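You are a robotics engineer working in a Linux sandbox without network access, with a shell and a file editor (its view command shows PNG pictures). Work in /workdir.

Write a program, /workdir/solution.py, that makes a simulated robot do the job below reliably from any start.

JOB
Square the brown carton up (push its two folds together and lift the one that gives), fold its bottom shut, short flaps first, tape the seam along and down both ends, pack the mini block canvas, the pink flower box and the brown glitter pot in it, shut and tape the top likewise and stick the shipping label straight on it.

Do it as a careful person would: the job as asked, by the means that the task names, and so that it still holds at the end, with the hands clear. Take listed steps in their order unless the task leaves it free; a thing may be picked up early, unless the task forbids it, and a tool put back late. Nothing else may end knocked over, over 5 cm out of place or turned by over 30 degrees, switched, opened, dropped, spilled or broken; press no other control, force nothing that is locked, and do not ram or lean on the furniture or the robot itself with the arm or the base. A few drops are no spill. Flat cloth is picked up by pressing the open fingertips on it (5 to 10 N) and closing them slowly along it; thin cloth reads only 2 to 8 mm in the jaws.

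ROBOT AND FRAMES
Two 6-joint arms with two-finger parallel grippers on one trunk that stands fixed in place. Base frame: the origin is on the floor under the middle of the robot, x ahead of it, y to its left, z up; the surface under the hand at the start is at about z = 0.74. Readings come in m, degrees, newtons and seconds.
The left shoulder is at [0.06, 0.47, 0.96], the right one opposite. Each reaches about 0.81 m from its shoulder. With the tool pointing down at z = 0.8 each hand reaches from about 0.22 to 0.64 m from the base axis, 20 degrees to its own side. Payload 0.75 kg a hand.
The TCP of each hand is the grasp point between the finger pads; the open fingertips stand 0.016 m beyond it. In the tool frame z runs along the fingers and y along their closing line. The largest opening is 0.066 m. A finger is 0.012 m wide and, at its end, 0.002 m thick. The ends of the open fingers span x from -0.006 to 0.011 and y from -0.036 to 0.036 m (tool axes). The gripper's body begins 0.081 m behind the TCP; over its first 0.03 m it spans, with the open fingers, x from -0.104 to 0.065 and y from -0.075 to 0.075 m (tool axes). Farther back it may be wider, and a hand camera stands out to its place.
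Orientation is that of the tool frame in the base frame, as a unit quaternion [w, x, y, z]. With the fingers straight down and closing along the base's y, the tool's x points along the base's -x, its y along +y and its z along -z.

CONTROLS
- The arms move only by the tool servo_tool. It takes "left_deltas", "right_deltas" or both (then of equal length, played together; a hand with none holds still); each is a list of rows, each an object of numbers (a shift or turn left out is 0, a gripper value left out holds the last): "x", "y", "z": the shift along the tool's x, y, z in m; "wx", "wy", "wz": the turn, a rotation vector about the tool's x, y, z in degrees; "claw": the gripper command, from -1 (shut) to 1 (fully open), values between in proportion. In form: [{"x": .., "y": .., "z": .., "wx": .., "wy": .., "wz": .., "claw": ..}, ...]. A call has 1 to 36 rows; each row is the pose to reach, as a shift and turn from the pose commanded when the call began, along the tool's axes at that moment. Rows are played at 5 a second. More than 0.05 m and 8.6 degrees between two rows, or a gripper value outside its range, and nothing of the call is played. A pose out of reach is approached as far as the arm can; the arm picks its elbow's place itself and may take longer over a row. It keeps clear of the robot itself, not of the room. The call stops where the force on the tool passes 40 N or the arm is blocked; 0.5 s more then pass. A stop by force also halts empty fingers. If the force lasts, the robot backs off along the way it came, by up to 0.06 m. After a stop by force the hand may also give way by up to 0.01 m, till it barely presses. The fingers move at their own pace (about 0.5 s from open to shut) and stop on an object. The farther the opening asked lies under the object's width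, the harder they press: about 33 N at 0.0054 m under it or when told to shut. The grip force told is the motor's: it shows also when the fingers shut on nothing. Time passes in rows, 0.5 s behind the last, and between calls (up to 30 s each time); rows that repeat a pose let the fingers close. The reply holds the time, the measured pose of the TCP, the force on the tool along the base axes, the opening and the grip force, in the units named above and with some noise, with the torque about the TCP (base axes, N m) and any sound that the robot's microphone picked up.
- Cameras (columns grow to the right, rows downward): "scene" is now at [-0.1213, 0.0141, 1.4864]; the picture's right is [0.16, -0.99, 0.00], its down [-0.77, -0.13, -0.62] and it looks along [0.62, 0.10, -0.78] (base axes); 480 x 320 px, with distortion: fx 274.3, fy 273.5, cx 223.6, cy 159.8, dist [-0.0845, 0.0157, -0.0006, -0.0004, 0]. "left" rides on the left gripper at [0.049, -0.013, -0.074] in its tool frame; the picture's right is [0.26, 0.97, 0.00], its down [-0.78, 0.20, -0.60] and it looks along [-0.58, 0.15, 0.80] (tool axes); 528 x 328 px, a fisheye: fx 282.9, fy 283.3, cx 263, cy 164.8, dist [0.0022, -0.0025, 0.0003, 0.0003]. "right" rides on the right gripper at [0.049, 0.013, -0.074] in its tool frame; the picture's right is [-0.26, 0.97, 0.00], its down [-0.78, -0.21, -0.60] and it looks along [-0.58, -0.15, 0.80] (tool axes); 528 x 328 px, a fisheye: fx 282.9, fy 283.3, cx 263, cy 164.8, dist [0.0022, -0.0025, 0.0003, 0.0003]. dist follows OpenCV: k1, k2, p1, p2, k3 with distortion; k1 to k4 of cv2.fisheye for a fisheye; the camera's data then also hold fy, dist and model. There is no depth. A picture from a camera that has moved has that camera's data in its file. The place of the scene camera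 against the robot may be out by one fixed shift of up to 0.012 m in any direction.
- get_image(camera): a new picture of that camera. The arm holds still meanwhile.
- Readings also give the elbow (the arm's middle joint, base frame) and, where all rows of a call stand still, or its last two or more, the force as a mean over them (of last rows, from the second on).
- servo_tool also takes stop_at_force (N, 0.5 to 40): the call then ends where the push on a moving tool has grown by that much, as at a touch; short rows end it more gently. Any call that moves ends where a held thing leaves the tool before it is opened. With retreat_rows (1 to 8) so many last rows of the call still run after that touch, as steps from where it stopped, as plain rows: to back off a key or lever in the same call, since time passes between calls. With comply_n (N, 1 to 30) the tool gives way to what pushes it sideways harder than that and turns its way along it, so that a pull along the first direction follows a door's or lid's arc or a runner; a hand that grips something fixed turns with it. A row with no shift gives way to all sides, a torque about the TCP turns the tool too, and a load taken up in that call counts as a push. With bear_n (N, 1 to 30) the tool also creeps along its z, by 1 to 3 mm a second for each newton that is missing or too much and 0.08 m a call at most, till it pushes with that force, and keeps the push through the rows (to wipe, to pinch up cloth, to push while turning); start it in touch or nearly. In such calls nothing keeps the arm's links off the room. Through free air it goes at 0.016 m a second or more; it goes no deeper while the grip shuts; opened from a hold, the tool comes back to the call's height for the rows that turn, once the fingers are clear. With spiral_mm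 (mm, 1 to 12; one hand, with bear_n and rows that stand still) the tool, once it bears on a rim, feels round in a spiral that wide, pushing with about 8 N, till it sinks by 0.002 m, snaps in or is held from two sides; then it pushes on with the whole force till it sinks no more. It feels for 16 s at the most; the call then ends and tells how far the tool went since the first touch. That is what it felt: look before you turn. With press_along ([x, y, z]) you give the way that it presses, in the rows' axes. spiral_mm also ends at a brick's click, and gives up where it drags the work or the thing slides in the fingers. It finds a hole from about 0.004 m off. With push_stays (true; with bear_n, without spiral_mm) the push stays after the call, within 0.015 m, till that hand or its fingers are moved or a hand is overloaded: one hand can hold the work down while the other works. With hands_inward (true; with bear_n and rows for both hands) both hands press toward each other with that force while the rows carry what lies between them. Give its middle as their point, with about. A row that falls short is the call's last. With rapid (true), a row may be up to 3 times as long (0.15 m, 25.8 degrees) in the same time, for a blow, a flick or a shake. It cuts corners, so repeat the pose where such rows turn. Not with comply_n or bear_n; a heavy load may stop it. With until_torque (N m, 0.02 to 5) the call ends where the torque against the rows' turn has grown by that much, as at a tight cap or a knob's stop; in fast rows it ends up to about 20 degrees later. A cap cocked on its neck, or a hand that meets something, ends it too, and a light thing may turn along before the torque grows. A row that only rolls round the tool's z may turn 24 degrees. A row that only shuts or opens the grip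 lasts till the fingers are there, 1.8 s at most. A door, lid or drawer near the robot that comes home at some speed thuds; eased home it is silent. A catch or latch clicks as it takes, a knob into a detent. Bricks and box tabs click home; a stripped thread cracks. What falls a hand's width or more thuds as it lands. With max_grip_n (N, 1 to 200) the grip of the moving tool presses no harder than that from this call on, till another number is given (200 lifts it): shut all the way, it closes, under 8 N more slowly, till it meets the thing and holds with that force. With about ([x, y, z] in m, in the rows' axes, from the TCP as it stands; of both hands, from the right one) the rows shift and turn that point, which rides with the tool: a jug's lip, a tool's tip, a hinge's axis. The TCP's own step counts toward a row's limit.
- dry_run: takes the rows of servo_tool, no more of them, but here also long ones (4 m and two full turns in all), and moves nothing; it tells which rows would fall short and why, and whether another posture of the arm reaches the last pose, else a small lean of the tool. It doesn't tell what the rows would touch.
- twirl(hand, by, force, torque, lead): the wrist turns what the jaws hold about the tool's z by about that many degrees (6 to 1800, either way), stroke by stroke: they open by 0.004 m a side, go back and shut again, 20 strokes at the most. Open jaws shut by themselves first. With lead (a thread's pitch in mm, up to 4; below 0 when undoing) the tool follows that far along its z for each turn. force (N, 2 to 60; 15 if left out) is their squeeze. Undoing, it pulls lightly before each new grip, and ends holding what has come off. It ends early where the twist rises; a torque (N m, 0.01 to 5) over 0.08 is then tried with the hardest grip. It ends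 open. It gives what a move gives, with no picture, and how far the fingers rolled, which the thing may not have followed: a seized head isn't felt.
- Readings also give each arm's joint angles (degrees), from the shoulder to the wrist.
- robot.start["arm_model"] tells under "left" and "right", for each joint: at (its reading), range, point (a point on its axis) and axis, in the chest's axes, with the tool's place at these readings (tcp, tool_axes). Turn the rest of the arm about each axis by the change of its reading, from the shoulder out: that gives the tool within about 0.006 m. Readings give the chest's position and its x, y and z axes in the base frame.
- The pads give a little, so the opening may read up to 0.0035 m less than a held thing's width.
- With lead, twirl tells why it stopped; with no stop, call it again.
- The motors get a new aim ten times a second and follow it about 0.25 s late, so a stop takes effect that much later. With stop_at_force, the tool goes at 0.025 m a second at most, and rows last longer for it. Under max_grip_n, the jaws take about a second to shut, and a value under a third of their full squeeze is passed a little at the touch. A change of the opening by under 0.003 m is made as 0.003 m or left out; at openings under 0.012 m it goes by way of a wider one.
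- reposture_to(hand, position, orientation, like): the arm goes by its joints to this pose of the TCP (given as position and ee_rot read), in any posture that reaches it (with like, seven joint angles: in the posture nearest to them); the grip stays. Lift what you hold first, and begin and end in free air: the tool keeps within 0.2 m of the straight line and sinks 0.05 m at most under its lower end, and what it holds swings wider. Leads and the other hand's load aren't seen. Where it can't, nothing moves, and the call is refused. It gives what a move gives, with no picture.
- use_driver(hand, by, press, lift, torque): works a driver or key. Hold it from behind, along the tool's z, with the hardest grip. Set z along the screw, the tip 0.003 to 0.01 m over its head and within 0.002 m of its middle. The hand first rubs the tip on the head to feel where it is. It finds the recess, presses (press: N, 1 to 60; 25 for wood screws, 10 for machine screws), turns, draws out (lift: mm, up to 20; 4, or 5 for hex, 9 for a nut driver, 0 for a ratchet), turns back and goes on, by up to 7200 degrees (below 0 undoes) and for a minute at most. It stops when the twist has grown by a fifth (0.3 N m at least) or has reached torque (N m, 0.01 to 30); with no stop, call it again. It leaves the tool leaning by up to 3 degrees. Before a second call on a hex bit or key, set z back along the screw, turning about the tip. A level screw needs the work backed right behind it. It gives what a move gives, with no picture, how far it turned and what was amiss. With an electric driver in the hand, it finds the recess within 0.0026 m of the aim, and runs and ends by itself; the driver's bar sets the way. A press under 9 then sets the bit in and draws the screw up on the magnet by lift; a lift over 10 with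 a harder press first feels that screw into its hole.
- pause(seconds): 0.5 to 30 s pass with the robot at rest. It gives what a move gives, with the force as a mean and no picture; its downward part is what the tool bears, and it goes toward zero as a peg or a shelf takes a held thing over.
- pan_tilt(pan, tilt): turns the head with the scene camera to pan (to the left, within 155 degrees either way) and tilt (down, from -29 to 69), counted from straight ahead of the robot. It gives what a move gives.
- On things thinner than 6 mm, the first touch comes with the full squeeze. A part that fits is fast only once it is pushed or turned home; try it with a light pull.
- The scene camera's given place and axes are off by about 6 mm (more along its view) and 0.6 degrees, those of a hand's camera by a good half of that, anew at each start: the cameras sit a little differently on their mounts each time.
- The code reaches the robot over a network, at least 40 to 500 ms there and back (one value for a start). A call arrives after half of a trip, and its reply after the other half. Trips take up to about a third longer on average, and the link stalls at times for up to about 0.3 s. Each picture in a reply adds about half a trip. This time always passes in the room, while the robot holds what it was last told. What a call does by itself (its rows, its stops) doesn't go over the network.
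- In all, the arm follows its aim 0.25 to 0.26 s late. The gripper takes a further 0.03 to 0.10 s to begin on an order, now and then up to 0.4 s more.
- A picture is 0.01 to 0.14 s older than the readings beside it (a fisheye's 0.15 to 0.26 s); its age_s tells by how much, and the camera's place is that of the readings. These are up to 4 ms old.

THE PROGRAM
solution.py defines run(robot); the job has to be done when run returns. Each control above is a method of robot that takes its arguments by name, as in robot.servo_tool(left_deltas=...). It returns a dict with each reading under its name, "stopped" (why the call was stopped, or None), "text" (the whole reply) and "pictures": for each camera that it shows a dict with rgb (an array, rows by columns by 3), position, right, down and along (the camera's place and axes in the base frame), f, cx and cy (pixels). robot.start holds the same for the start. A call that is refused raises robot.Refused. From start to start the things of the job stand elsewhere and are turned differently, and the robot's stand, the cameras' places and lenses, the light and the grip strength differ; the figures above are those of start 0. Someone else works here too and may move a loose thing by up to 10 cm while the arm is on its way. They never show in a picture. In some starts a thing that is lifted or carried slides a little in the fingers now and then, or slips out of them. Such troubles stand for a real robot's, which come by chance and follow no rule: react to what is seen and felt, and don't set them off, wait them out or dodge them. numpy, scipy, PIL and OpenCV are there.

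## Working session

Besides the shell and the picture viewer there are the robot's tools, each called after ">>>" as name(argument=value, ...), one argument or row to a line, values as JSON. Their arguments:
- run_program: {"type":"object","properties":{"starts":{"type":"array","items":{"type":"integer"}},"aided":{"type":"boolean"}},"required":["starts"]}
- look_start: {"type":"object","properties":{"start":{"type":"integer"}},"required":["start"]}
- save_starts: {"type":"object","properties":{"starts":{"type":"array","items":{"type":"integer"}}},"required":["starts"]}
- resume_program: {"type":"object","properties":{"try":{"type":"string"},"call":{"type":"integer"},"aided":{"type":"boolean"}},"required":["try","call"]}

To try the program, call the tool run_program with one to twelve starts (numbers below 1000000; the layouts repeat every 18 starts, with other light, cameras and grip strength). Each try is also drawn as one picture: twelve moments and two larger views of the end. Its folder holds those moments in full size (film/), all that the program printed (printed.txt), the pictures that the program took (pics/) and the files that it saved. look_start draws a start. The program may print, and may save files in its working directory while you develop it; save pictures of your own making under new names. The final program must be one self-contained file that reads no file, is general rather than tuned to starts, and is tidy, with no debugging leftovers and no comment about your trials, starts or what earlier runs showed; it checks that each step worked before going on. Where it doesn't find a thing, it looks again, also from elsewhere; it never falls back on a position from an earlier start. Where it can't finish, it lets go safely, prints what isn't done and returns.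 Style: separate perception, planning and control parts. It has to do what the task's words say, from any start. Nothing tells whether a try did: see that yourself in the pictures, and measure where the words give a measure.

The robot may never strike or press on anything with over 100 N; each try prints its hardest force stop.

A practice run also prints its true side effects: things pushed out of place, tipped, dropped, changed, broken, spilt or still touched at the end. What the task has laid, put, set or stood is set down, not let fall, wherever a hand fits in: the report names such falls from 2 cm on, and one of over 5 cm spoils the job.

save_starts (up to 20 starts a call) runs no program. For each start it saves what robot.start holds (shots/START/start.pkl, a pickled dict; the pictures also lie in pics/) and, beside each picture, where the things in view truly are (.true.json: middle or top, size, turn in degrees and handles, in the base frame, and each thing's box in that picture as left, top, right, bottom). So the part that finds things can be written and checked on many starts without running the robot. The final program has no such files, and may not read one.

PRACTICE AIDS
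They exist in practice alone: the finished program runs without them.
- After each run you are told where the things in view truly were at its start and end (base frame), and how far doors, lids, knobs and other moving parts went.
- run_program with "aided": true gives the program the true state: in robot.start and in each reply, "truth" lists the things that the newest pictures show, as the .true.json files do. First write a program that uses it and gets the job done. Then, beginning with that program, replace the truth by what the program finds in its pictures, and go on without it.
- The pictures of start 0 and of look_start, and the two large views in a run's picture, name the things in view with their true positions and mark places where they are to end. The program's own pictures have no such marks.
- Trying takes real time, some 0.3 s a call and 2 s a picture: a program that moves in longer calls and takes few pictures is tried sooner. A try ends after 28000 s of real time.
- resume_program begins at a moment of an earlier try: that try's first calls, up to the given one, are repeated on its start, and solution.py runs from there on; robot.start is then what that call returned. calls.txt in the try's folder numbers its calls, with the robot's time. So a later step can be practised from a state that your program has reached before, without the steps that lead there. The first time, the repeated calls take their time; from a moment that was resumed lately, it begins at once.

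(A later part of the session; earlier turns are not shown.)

>>> run_program(
  starts=[4,5,8,10,12,14],
  aided=true,
)

```text
start 4: the program ran to its end; ended at 628 s after 290 calls; force stops 0; side effects: none; picture: runs/107_start4/film.png
truly, at the start (base frame, m): brown carton middle [0.485, -0.19, 0.742], turned -90.0 degrees; mini block canvas middle [0.368, -0.006, 0.757], turned -172.0 degrees; brown carton inside top [0.435, -0.19, 0.823], turned -90.0 degrees; pink flower box middle [0.5, 0.171, 0.757], turned -3.0 degrees; brown glitter pot middle [0.449, -0.041, 0.76], turned 13.0 degrees; shipping label middle [0.595, 0.075, 0.815], turned -90.0 degrees; brown carton back bottom flap middle [0.389, -0.35, 0.751], turned to 0.0 degrees (shut 90.0, open 0.0); brown carton back wall middle [0.485, -0.35, 0.751], turned to 178.0 degrees (shut 90.0, open 0.0); brown carton front bottom flap middle [0.389, -0.19, 0.742], turned to 0.0 degrees (shut 90.0, open 0.0); brown carton left bottom flap middle [0.393, -0.16, 0.748], turned to 0.0 degrees (shut 90.0, open 0.0); brown carton left wall middle [0.485, -0.16, 0.748], turned to 2.0 degrees (shut 90.0, open 0.0); brown carton back top flap middle [0.581, -0.35, 0.751], turned to 0.0 degrees (shut 90.0, open 0.0); brown carton front top flap middle [0.581, -0.19, 0.742], turned to 0.0 degrees (shut 90.0, open 0.0); brown carton left top flap middle [0.577, -0.16, 0.748], turned to 0.0 degrees (shut 90.0, open 0.0); label feeder middle [0.621, 0.075, 0.777], turned -90.0 degrees; red tape gun middle [0.514, -0.611, 0.769], turned 10.0 degrees
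truly, at the end (base frame, m): brown carton middle [0.261, -0.287, 0.876], turned -55.0 degrees; mini block canvas middle [0.347, 0.155, 0.757], turned -150.0 degrees; pink flower box middle [0.5, 0.171, 0.757], turned -3.0 degrees; brown glitter pot middle [0.347, 0.275, 0.76], turned 55.0 degrees; shipping label middle [0.595, 0.075, 0.815], turned -90.0 degrees; brown carton right bottom flap middle [0.372, -0.3, 0.924], turned to 95.3 degrees (shut 90.0, open 0.0); brown carton right wall middle [0.394, -0.335, 0.876], turned to 87.6 degrees (shut 90.0, open 0.0); brown carton front bottom flap middle [0.288, -0.268, 0.956], turned to 53.4 degrees (shut 90.0, open 0.0); brown carton right top flap middle [0.394, -0.335, 0.784], turned to 0.0 degrees (shut 90.0, open 0.0); brown carton back bottom flap middle [0.399, -0.198, 0.973], turned to -0.7 degrees (shut 90.0, open 0.0); brown carton front top flap middle [0.262, -0.286, 0.78], turned to 1.5 degrees (shut 90.0, open 0.0); brown carton left bottom flap middle [0.288, -0.185, 0.927], turned to 92.4 degrees (shut 90.0, open 0.0); brown carton back wall middle [0.399, -0.199, 0.876], turned to 92.4 degrees (shut 90.0, open 0.0); red tape gun middle [0.514, -0.611, 0.769], turned 10.0 degrees; brown carton left wall middle [0.266, -0.151, 0.876], turned to 87.6 degrees (shut 90.0, open 0.0); brown carton back top flap middle [0.399, -0.199, 0.78], turned to 0.6 degrees (shut 90.0, open 0.0)
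truly, parts that move: brown carton back bottom flap turns from 90 (shut) to 0 (open) degrees: 0 at the start, -0.7 to 6.7 on the way, -0.7 at the end; brown carton back wall turns from 90 (shut) to 0 (open) degrees: 178 at the start, 45 to 178 on the way, 92.4 at the end; brown carton front bottom flap turns from 90 (shut) to 0 (open) degrees: 0 at the start, 0 to 90.4 on the way, 53.4 at the end; brown carton left bottom flap turns from 90 (shut) to 0 (open) degrees: 0 at the start, 0 to 161.4 on the way, 92.4 at the end; brown carton left wall turns from 90 (shut) to 0 (open) degrees: 2 at the start, 2 to 135 on the way, 87.6 at the end; brown carton back top flap turns from 90 (shut) to 0 (open) degrees: 0 at the start, -1.6 to 4.3 on the way, 0.6 at the end; brown carton front top flap turns from 90 (shut) to 0 (open) degrees: 0 at the start, -1.1 to 5.7 on the way, 1.5 at the end; brown carton left top flap turns from 90 (shut) to 0 (open) degrees: 0 at the start, 0 to 0 on the way, -0 at the end
trouble: the long flaps do not give
trouble: the long flaps do not give
trouble: the long flaps do not give
GAVE UP fold_long_flaps

start 5: the program ran to its end; ended at 1213 s after 628 calls; force stops 0; side effects: none; picture: runs/107_start5/film.png
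truly, at the start (base frame, m): brown carton middle [0.394, -0.133, 0.742], turned -96.0 degrees; mini block canvas middle [0.339, 0.051, 0.757], turned -9.0 degrees; brown carton inside top [0.344, -0.128, 0.823], turned -96.0 degrees; pink flower box middle [0.368, 0.184, 0.757], turned 142.0 degrees; brown glitter pot middle [0.496, 0.029, 0.76], turned 166.0 degrees; shipping label middle [0.578, 0.176, 0.815], turned -83.0 degrees; label feeder middle [0.604, 0.179, 0.777], turned -83.0 degrees; brown carton left bottom flap middle [0.305, -0.094, 0.748], turned to 0.0 degrees (shut 90.0, open 0.0); brown carton front bottom flap middle [0.298, -0.123, 0.742], turned to 0.0 degrees (shut 90.0, open 0.0); brown carton left wall middle [0.397, -0.103, 0.748], turned to 2.0 degrees (shut 90.0, open 0.0); brown carton back bottom flap middle [0.281, -0.282, 0.751], turned to 0.0 degrees (shut 90.0, open 0.0); brown carton back wall middle [0.377, -0.292, 0.751], turned to 178.0 degrees (shut 90.0, open 0.0); brown carton left top flap middle [0.489, -0.113, 0.748], turned to 0.0 degrees (shut 90.0, open 0.0); brown carton front top flap middle [0.489, -0.143, 0.742], turned to 0.0 degrees (shut 90.0, open 0.0); brown carton back top flap middle [0.473, -0.302, 0.751], turned to 0.0 degrees (shut 90.0, open 0.0); carton leaflet middle [0.691, -0.123, 0.873], turned -90.0 degrees
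truly, at the end (base frame, m): brown carton middle [0.459, -0.166, 0.797], turned -69.0 degrees; shipping label middle [0.351, -0.204, 0.855], turned -158.0 degrees; red tape gun middle [0.453, -0.475, 0.769], turned 10.0 degrees; brown carton right top flap middle [0.408, -0.266, 0.847], turned to 92.5 degrees (shut 90.0, open 0.0); brown carton right wall middle [0.424, -0.303, 0.797], turned to 87.6 degrees (shut 90.0, open 0.0); brown carton back top flap middle [0.347, -0.217, 0.853], turned to 90.3 degrees (shut 90.0, open 0.0); brown carton back wall middle [0.309, -0.231, 0.797], turned to 92.4 degrees (shut 90.0, open 0.0); brown carton front top flap middle [0.421, -0.181, 0.853], turned to 90.4 degrees (shut 90.0, open 0.0); label feeder middle [0.604, 0.179, 0.777], turned -83.0 degrees; brown carton left top flap middle [0.36, -0.132, 0.846], turned to 94.9 degrees (shut 90.0, open 0.0); brown carton left wall middle [0.344, -0.095, 0.797], turned to 87.6 degrees (shut 90.0, open 0.0)
truly, parts that move: brown carton left bottom flap turns from 90 (shut) to 0 (open) degrees: 0 at the start, 0 to 164.3 on the way, 89.7 at the end; brown carton front bottom flap turns from 90 (shut) to 0 (open) degrees: 0 at the start, -0.7 to 90.4 on the way, 90.1 at the end; brown carton left wall turns from 90 (shut) to 0 (open) degrees: 2 at the start, 2 to 135 on the way, 87.6 at the end; brown carton back bottom flap turns from 90 (shut) to 0 (open) degrees: 0 at the start, -1.5 to 90.4 on the way, 90 at the end; brown carton back wall turns from 90 (shut) to 0 (open) degrees: 178 at the start, 45 to 178 on the way, 92.4 at the end; brown carton left top flap turns from 90 (shut) to 0 (open) degrees: 0 at the start, 0 to 166.3 on the way, 94.9 at the end; brown carton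 front top flap turns from 90 (shut) to 0 (open) degrees: 0 at the start, 0 to 90.4 on the way, 90.4 at the end; brown carton back top flap turns from 90 (shut) to 0 (open) degrees: 0 at the start, 0 to 90.4 on the way, 90.3 at the end

start 8: the program ran to its end; ended at 404 s after 228 calls; force stops 0; side effects: none; picture: runs/107_start8/film.png
truly, at the start (base frame, m): brown carton middle [0.398, -0.131, 0.742], turned -56.0 degrees; mini block canvas middle [0.378, 0.075, 0.757], turned 105.0 degrees; brown carton inside top [0.357, -0.159, 0.823], turned -56.0 degrees; pink flower box middle [0.366, 0.199, 0.757], turned 122.0 degrees; brown glitter pot middle [0.486, 0.058, 0.76], turned -24.0 degrees; shipping label middle [0.595, 0.144, 0.815], turned -64.0 degrees; brown carton left top flap middle [0.458, -0.055, 0.748], turned to 0.0 degrees (shut 90.0, open 0.0); brown carton left bottom flap middle [0.305, -0.158, 0.748], turned to 0.0 degrees (shut 90.0, open 0.0); brown carton left wall middle [0.382, -0.106, 0.748], turned to 2.0 degrees (shut 90.0, open 0.0); brown carton front bottom flap middle [0.318, -0.185, 0.742], turned to 0.0 degrees (shut 90.0, open 0.0); brown carton front top flap middle [0.478, -0.078, 0.742], turned to 0.0 degrees (shut 90.0, open 0.0); brown carton back bottom flap middle [0.407, -0.318, 0.751], turned to 0.0 degrees (shut 90.0, open 0.0); label feeder middle [0.618, 0.155, 0.777], turned -64.0 degrees; brown carton back wall middle [0.487, -0.264, 0.751], turned to 178.0 degrees (shut 90.0, open 0.0); brown carton back top flap middle [0.567, -0.211, 0.751], turned to 0.0 degrees (shut 90.0, open 0.0)
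truly, at the end (base frame, m): brown carton middle [0.397, -0.069, 0.742], turned -72.0 degrees; mini block canvas middle [0.46, 0.246, 0.757], turned -149.0 degrees; brown carton inside top [0.35, -0.085, 0.823], turned -72.0 degrees; pink flower box middle [0.366, 0.199, 0.757], turned 122.0 degrees; brown glitter pot middle [0.34, 0.287, 0.76], turned -86.0 degrees; shipping label middle [0.595, 0.144, 0.815], turned -64.0 degrees; red tape gun middle [0.478, -0.475, 0.769], turned 7.0 degrees; brown carton right bottom flap middle [0.367, -0.279, 0.745], turned to -0.0 degrees (shut 90.0, open 0.0); brown carton back bottom flap middle [0.354, -0.251, 0.751], turned to 0.0 degrees (shut 90.0, open 0.0); brown carton right wall middle [0.455, -0.251, 0.745], turned to 2.0 degrees (shut 90.0, open 0.0); brown carton back wall middle [0.446, -0.222, 0.751], turned to 178.0 degrees (shut 90.0, open 0.0); label feeder middle [0.618, 0.155, 0.777], turned -64.0 degrees; brown carton left wall middle [0.388, -0.041, 0.748], turned to 2.0 degrees (shut 90.0, open 0.0); brown carton left top flap middle [0.476, -0.012, 0.748], turned to 0.0 degrees (shut 90.0, open 0.0)
truly, parts that move: brown carton left top flap turns from 90 (shut) to 0 (open) degrees: 0 at the start, 0 to 0 on the way, 0 at the end; brown carton left bottom flap turns from 90 (shut) to 0 (open) degrees: 0 at the start, 0 to 0 on the way, 0 at the end; brown carton left wall turns from 90 (shut) to 0 (open) degrees: 2 at the start, 2 to 2 on the way, 2 at the end; brown carton front bottom flap turns from 90 (shut) to 0 (open) degrees: 0 at the start, 0 to 0 on the way, 0 at the end; brown carton front top flap turns from 90 (shut) to 0 (open) degrees: 0 at the start, 0 to 0 on the way, 0 at the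 end; brown carton back bottom flap turns from 90 (shut) to 0 (open) degrees: 0 at the start, 0 to 0 on the way, 0 at the end; brown carton back wall turns from 90 (shut) to 0 (open) degrees: 178 at the start, 178 to 178 on the way, 178 at the end; brown carton back top flap turns from 90 (shut) to 0 (open) degrees: 0 at the start, 0 to 0 on the way, 0 at the end
trouble: the hands have no room or no reach for it
trouble: the hands have no room or no reach for it
trouble: the hands have no room or no reach for it
GAVE UP square

start 10: the program ran to its end; ended at 1194 s after 614 calls; force stops 0; side effects: none; picture: runs/107_start10/film.png
truly, at the start (base frame, m): mini block canvas middle [0.344, 0.134, 0.757], turned -97.0 degrees; brown carton inside top [0.385, -0.09, 0.823], turned -90.0 degrees; pink flower box middle [0.387, 0.254, 0.757], turned 86.0 degrees; brown glitter pot middle [0.45, 0.155, 0.76], turned 126.0 degrees; shipping label middle [0.545, 0.175, 0.815], turned -90.0 degrees; brown carton left bottom flap middle [0.343, -0.06, 0.748], turned to 0.0 degrees (shut 90.0, open 0.0); brown carton front bottom flap middle [0.339, -0.09, 0.742], turned to 0.0 degrees (shut 90.0, open 0.0); brown carton back bottom flap middle [0.339, -0.25, 0.751], turned to 0.0 degrees (shut 90.0, open 0.0); brown carton left wall middle [0.435, -0.06, 0.748], turned to 2.0 degrees (shut 90.0, open 0.0); brown carton back wall middle [0.435, -0.25, 0.751], turned to 178.0 degrees (shut 90.0, open 0.0); brown carton left top flap middle [0.527, -0.06, 0.748], turned to 0.0 degrees (shut 90.0, open 0.0); brown carton front top flap middle [0.531, -0.09, 0.742], turned to 0.0 degrees (shut 90.0, open 0.0); brown carton back top flap middle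 [0.531, -0.25, 0.751], turned to 0.0 degrees (shut 90.0, open 0.0); label feeder middle [0.571, 0.175, 0.777], turned -90.0 degrees
truly, at the end (base frame, m): brown carton middle [0.469, -0.165, 0.797], turned -71.0 degrees; shipping label middle [0.359, -0.198, 0.855], turned -161.0 degrees; red tape gun middle [0.465, -0.512, 0.769], turned 10.0 degrees; brown carton right top flap middle [0.414, -0.263, 0.843], turned to 98.8 degrees (shut 90.0, open 0.0); brown carton right wall middle [0.428, -0.301, 0.797], turned to 87.6 degrees (shut 90.0, open 0.0); brown carton back top flap middle [0.354, -0.211, 0.853], turned to 90.4 degrees (shut 90.0, open 0.0); brown carton back wall middle [0.316, -0.224, 0.797], turned to 92.4 degrees (shut 90.0, open 0.0); label feeder middle [0.571, 0.175, 0.777], turned -90.0 degrees; brown carton front top flap middle [0.43, -0.178, 0.853], turned to 90.4 degrees (shut 90.0, open 0.0); brown carton left top flap middle [0.371, -0.126, 0.844], turned to 97.2 degrees (shut 90.0, open 0.0); brown carton left wall middle [0.356, -0.089, 0.797], turned to 87.6 degrees (shut 90.0, open 0.0)
truly, parts that move: brown carton left bottom flap turns from 90 (shut) to 0 (open) degrees: 0 at the start, 0 to 164.8 on the way, 89.7 at the end; brown carton front bottom flap turns from 90 (shut) to 0 (open) degrees: 0 at the start, -0.7 to 90.4 on the way, 90 at the end; brown carton back bottom flap turns from 90 (shut) to 0 (open) degrees: 0 at the start, -1.2 to 90.5 on the way, 90 at the end; brown carton left wall turns from 90 (shut) to 0 (open) degrees: 2 at the start, 2 to 135 on the way, 87.6 at the end; brown carton back wall turns from 90 (shut) to 0 (open) degrees: 178 at the start, 45 to 178 on the way, 92.4 at the end; brown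 carton left top flap turns from 90 (shut) to 0 (open) degrees: 0 at the start, 0 to 164.1 on the way, 97.2 at the end; brown carton front top flap turns from 90 (shut) to 0 (open) degrees: 0 at the start, -1.2 to 90.5 on the way, 90.4 at the end; brown carton back top flap turns from 90 (shut) to 0 (open) degrees: 0 at the start, -0.6 to 90.5 on the way, 90.4 at the end

start 12: the program ran to its end; ended at 850 s after 462 calls; force stops 0; side effects: none; picture: runs/107_start12/film.png
truly, at the start (base frame, m): mini block canvas middle [0.37, -0.049, 0.757], turned 175.0 degrees; brown carton inside top [0.493, -0.187, 0.823], turned -101.0 degrees; pink flower box middle [0.458, 0.131, 0.757], turned -13.0 degrees; brown glitter pot middle [0.517, -0.002, 0.76], turned -61.0 degrees; shipping label middle [0.627, 0.058, 0.815], turned -76.0 degrees; brown carton back bottom flap middle [0.416, -0.334, 0.751], turned to 0.0 degrees (shut 90.0, open 0.0); brown carton back wall middle [0.51, -0.353, 0.751], turned to 178.0 degrees (shut 90.0, open 0.0); brown carton front bottom flap middle [0.447, -0.178, 0.742], turned to 0.0 degrees (shut 90.0, open 0.0); brown carton left bottom flap middle [0.457, -0.149, 0.748], turned to 0.0 degrees (shut 90.0, open 0.0); brown carton left wall middle [0.547, -0.167, 0.748], turned to 2.0 degrees (shut 90.0, open 0.0); brown carton back top flap middle [0.605, -0.372, 0.751], turned to 0.0 degrees (shut 90.0, open 0.0); label feeder middle [0.653, 0.064, 0.777], turned -76.0 degrees; red tape gun middle [0.524, -0.553, 0.769], turned 24.0 degrees; brown carton front top flap middle [0.636, -0.215, 0.742], turned to 0.0 degrees (shut 90.0, open 0.0); brown carton left top flap middle [0.638, -0.185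, 0.748], turned to 0.0 degrees (shut 90.0, open 0.0)
truly, at the end (base frame, m): brown carton middle [0.304, -0.231, 0.876], turned -65.0 degrees; mini block canvas middle [0.418, 0.277, 0.757], turned -110.0 degrees; brown carton inside top [0.378, -0.197, 0.926], turned -65.0 degrees; pink flower box middle [0.458, 0.131, 0.757], turned -13.0 degrees; brown glitter pot middle [0.34, 0.198, 0.76], turned -21.0 degrees; shipping label middle [0.627, 0.058, 0.815], turned -76.0 degrees; brown carton right wall middle [0.427, -0.301, 0.876], turned to 87.6 degrees (shut 90.0, open 0.0); brown carton right bottom flap middle [0.412, -0.264, 0.925], turned to 95.0 degrees (shut 90.0, open 0.0); brown carton front bottom flap middle [0.341, -0.214, 0.932], turned to 90.3 degrees (shut 90.0, open 0.0); brown carton right top flap middle [0.427, -0.301, 0.784], turned to -0.0 degrees (shut 90.0, open 0.0); brown carton back bottom flap middle [0.419, -0.185, 0.932], turned to 90.4 degrees (shut 90.0, open 0.0); red tape gun middle [0.526, -0.558, 0.769], turned 22.0 degrees; brown carton front top flap middle [0.305, -0.231, 0.78], turned to 1.2 degrees (shut 90.0, open 0.0); brown carton left bottom flap middle [0.348, -0.136, 0.924], turned to 96.0 degrees (shut 90.0, open 0.0); brown carton back wall middle [0.455, -0.168, 0.876], turned to 92.4 degrees (shut 90.0, open 0.0); brown carton left wall middle [0.333, -0.098, 0.876], turned to 87.6 degrees (shut 90.0, open 0.0)
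truly, parts that move: brown carton back bottom flap turns from 90 (shut) to 0 (open) degrees: 0 at the start, -0.4 to 90.4 on the way, 90.4 at the end; brown carton back wall turns from 90 (shut) to 0 (open) degrees: 178 at the start, 45 to 178 on the way, 92.4 at the end; brown carton front bottom flap turns from 90 (shut) to 0 (open) degrees: 0 at the start, -0.2 to 90.5 on the way, 90.3 at the end; brown carton left bottom flap turns from 90 (shut) to 0 (open) degrees: 0 at the start, 0 to 163 on the way, 96 at the end; brown carton left wall turns from 90 (shut) to 0 (open) degrees: 2 at the start, 2 to 135 on the way, 87.6 at the end; brown carton back top flap turns from 90 (shut) to 0 (open) degrees: 0 at the start, -0.3 to 3 on the way, 1.3 at the end; brown carton front top flap turns from 90 (shut) to 0 (open) degrees: 0 at the start, 0 to 1.7 on the way, 1.2 at the end; brown carton left top flap turns from 90 (shut) to 0 (open) degrees: 0 at the start, 0 to 1.5 on the way, 1.2 at the end
trouble: the tape is not all on
trouble: the tape is not all on
trouble: the tape is not all on
GAVE UP tape

start 14: the program ran to its end; ended at 1432 s after 631 calls; force stops 0; side effects: none; picture: runs/107_start14/film.png
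truly, at the start (base frame, m): mini block canvas middle [0.342, 0.115, 0.757], turned -80.0 degrees; brown carton inside top [0.395, -0.087, 0.823], turned -109.0 degrees; pink flower box middle [0.476, 0.23, 0.757], turned 53.0 degrees; brown glitter pot middle [0.447, 0.129, 0.76], turned 141.0 degrees; shipping label middle [0.599, 0.182, 0.815], turned -107.0 degrees; brown carton back wall middle [0.389, -0.254, 0.751], turned to 178.0 degrees (shut 90.0, open 0.0); brown carton back bottom flap middle [0.298, -0.223, 0.751], turned to 0.0 degrees (shut 90.0, open 0.0); brown carton front bottom flap middle [0.35, -0.072, 0.742], turned to 0.0 degrees (shut 90.0, open 0.0); brown carton left wall middle [0.451, -0.075, 0.748], turned to 2.0 degrees (shut 90.0, open 0.0); brown carton left bottom flap middle [0.364, -0.045, 0.748], turned to 0.0 degrees (shut 90.0, open 0.0); brown carton back top flap middle [0.481, -0.286, 0.751], turned to 0.0 degrees (shut 90.0, open 0.0); brown carton front top flap middle [0.533, -0.134, 0.742], turned to 0.0 degrees (shut 90.0, open 0.0); brown carton left top flap middle [0.539, -0.105, 0.748], turned to 0.0 degrees (shut 90.0, open 0.0); red tape gun middle [0.469, -0.486, 0.769], turned 17.0 degrees; carton leaflet middle [0.769, -0.191, 0.873], turned -90.0 degrees; label feeder middle [0.623, 0.175, 0.777], turned -107.0 degrees
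truly, at the end (base frame, m): brown carton middle [0.458, -0.15, 0.797], turned -69.0 degrees; shipping label middle [0.35, -0.19, 0.855], turned -159.0 degrees; red tape gun middle [0.466, -0.488, 0.769], turned 16.0 degrees; brown carton right top flap middle [0.407, -0.249, 0.845], turned to 95.3 degrees (shut 90.0, open 0.0); brown carton right wall middle [0.423, -0.287, 0.797], turned to 87.6 degrees (shut 90.0, open 0.0); brown carton back top flap middle [0.346, -0.2, 0.853], turned to 90.4 degrees (shut 90.0, open 0.0); brown carton back wall middle [0.308, -0.215, 0.797], turned to 92.4 degrees (shut 90.0, open 0.0); brown carton front top flap middle [0.42, -0.164, 0.853], turned to 90.4 degrees (shut 90.0, open 0.0); label feeder middle [0.623, 0.175, 0.777], turned -107.0 degrees; brown carton left top flap middle [0.358, -0.115, 0.844], turned to 97.4 degrees (shut 90.0, open 0.0); brown carton left wall middle [0.342, -0.078, 0.797], turned to 87.6 degrees (shut 90.0, open 0.0)
truly, parts that move: brown carton back wall turns from 90 (shut) to 0 (open) degrees: 178 at the start, 45 to 178 on the way, 92.4 at the end; brown carton back bottom flap turns from 90 (shut) to 0 (open) degrees: 0 at the start, -0.8 to 90.5 on the way, 90 at the end; brown carton front bottom flap turns from 90 (shut) to 0 (open) degrees: 0 at the start, 0 to 90.4 on the way, 90.1 at the end; brown carton left wall turns from 90 (shut) to 0 (open) degrees: 2 at the start, 2 to 135 on the way, 87.6 at the end; brown carton left bottom flap turns from 90 (shut) to 0 (open) degrees: 0 at the start, 0 to 165.2 on the way, 89.7 at the end; brown carton back top flap turns from 90 (shut) to 0 (open) degrees: 0 at the start, -0.3 to 90.4 on the way, 90.4 at the end; brown carton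 front top flap turns from 90 (shut) to 0 (open) degrees: 0 at the start, -0.3 to 90.5 on the way, 90.4 at the end; brown carton left top flap turns from 90 (shut) to 0 (open) degrees: 0 at the start, 0 to 165 on the way, 97.4 at the end
```

```bash
cd /workdir && ls && wc -l src/*.py dev/*.py
```

```text
__pycache__
all.sh
an1.py
an2.py
an3.py
an4.py
an5.py
an6.py
build.sh
calib_design.py
calls.py
data.py
dev
ed.py
exp
fe.py
fitc.py
fitj.py
grab.py
last.sh
lay.py
lg.sh
mk.sh
mont.py
old
pics
r3.py
r4.py
r5.py
r6.py
reach.py
reach2.py
res.sh
res2.sh
runs
sh.sh
sheet.py
shots
show.sh
sim.py
solution.py
src
start0
t.sh
t_cal.py
t_cal2.py
t_cal3.py
t_cal4.py
t_cal5.py
t_dim.py
t_fing.py
t_flap.py
t_gun.py
t_gun2.py
t_gun3.py
t_gun4.py
t_hug.py
t_lead.py
t_m2.py
t_map.py
t_mask.py
t_plan.py
t_plan2.py
t_plan3.py
t_plan4.py
t_plan5.py
t_rec.py
t_room.py
t_room2.py
t_see.py
t_see2.py
t_see3.py
t_st.py
tools.py
tt.py
v
   263 src/base.py
   193 src/bot.py
   616 src/job.py
   162 src/route.py
   337 src/sight.py
   270 src/things.py
   452 src/ways.py
     1 dev/_state.py
     3 dev/_x.py
    32 dev/collect.py
   153 dev/dbg.py
     3 dev/x.py
     3 dev/x2.py
  2488 total
```

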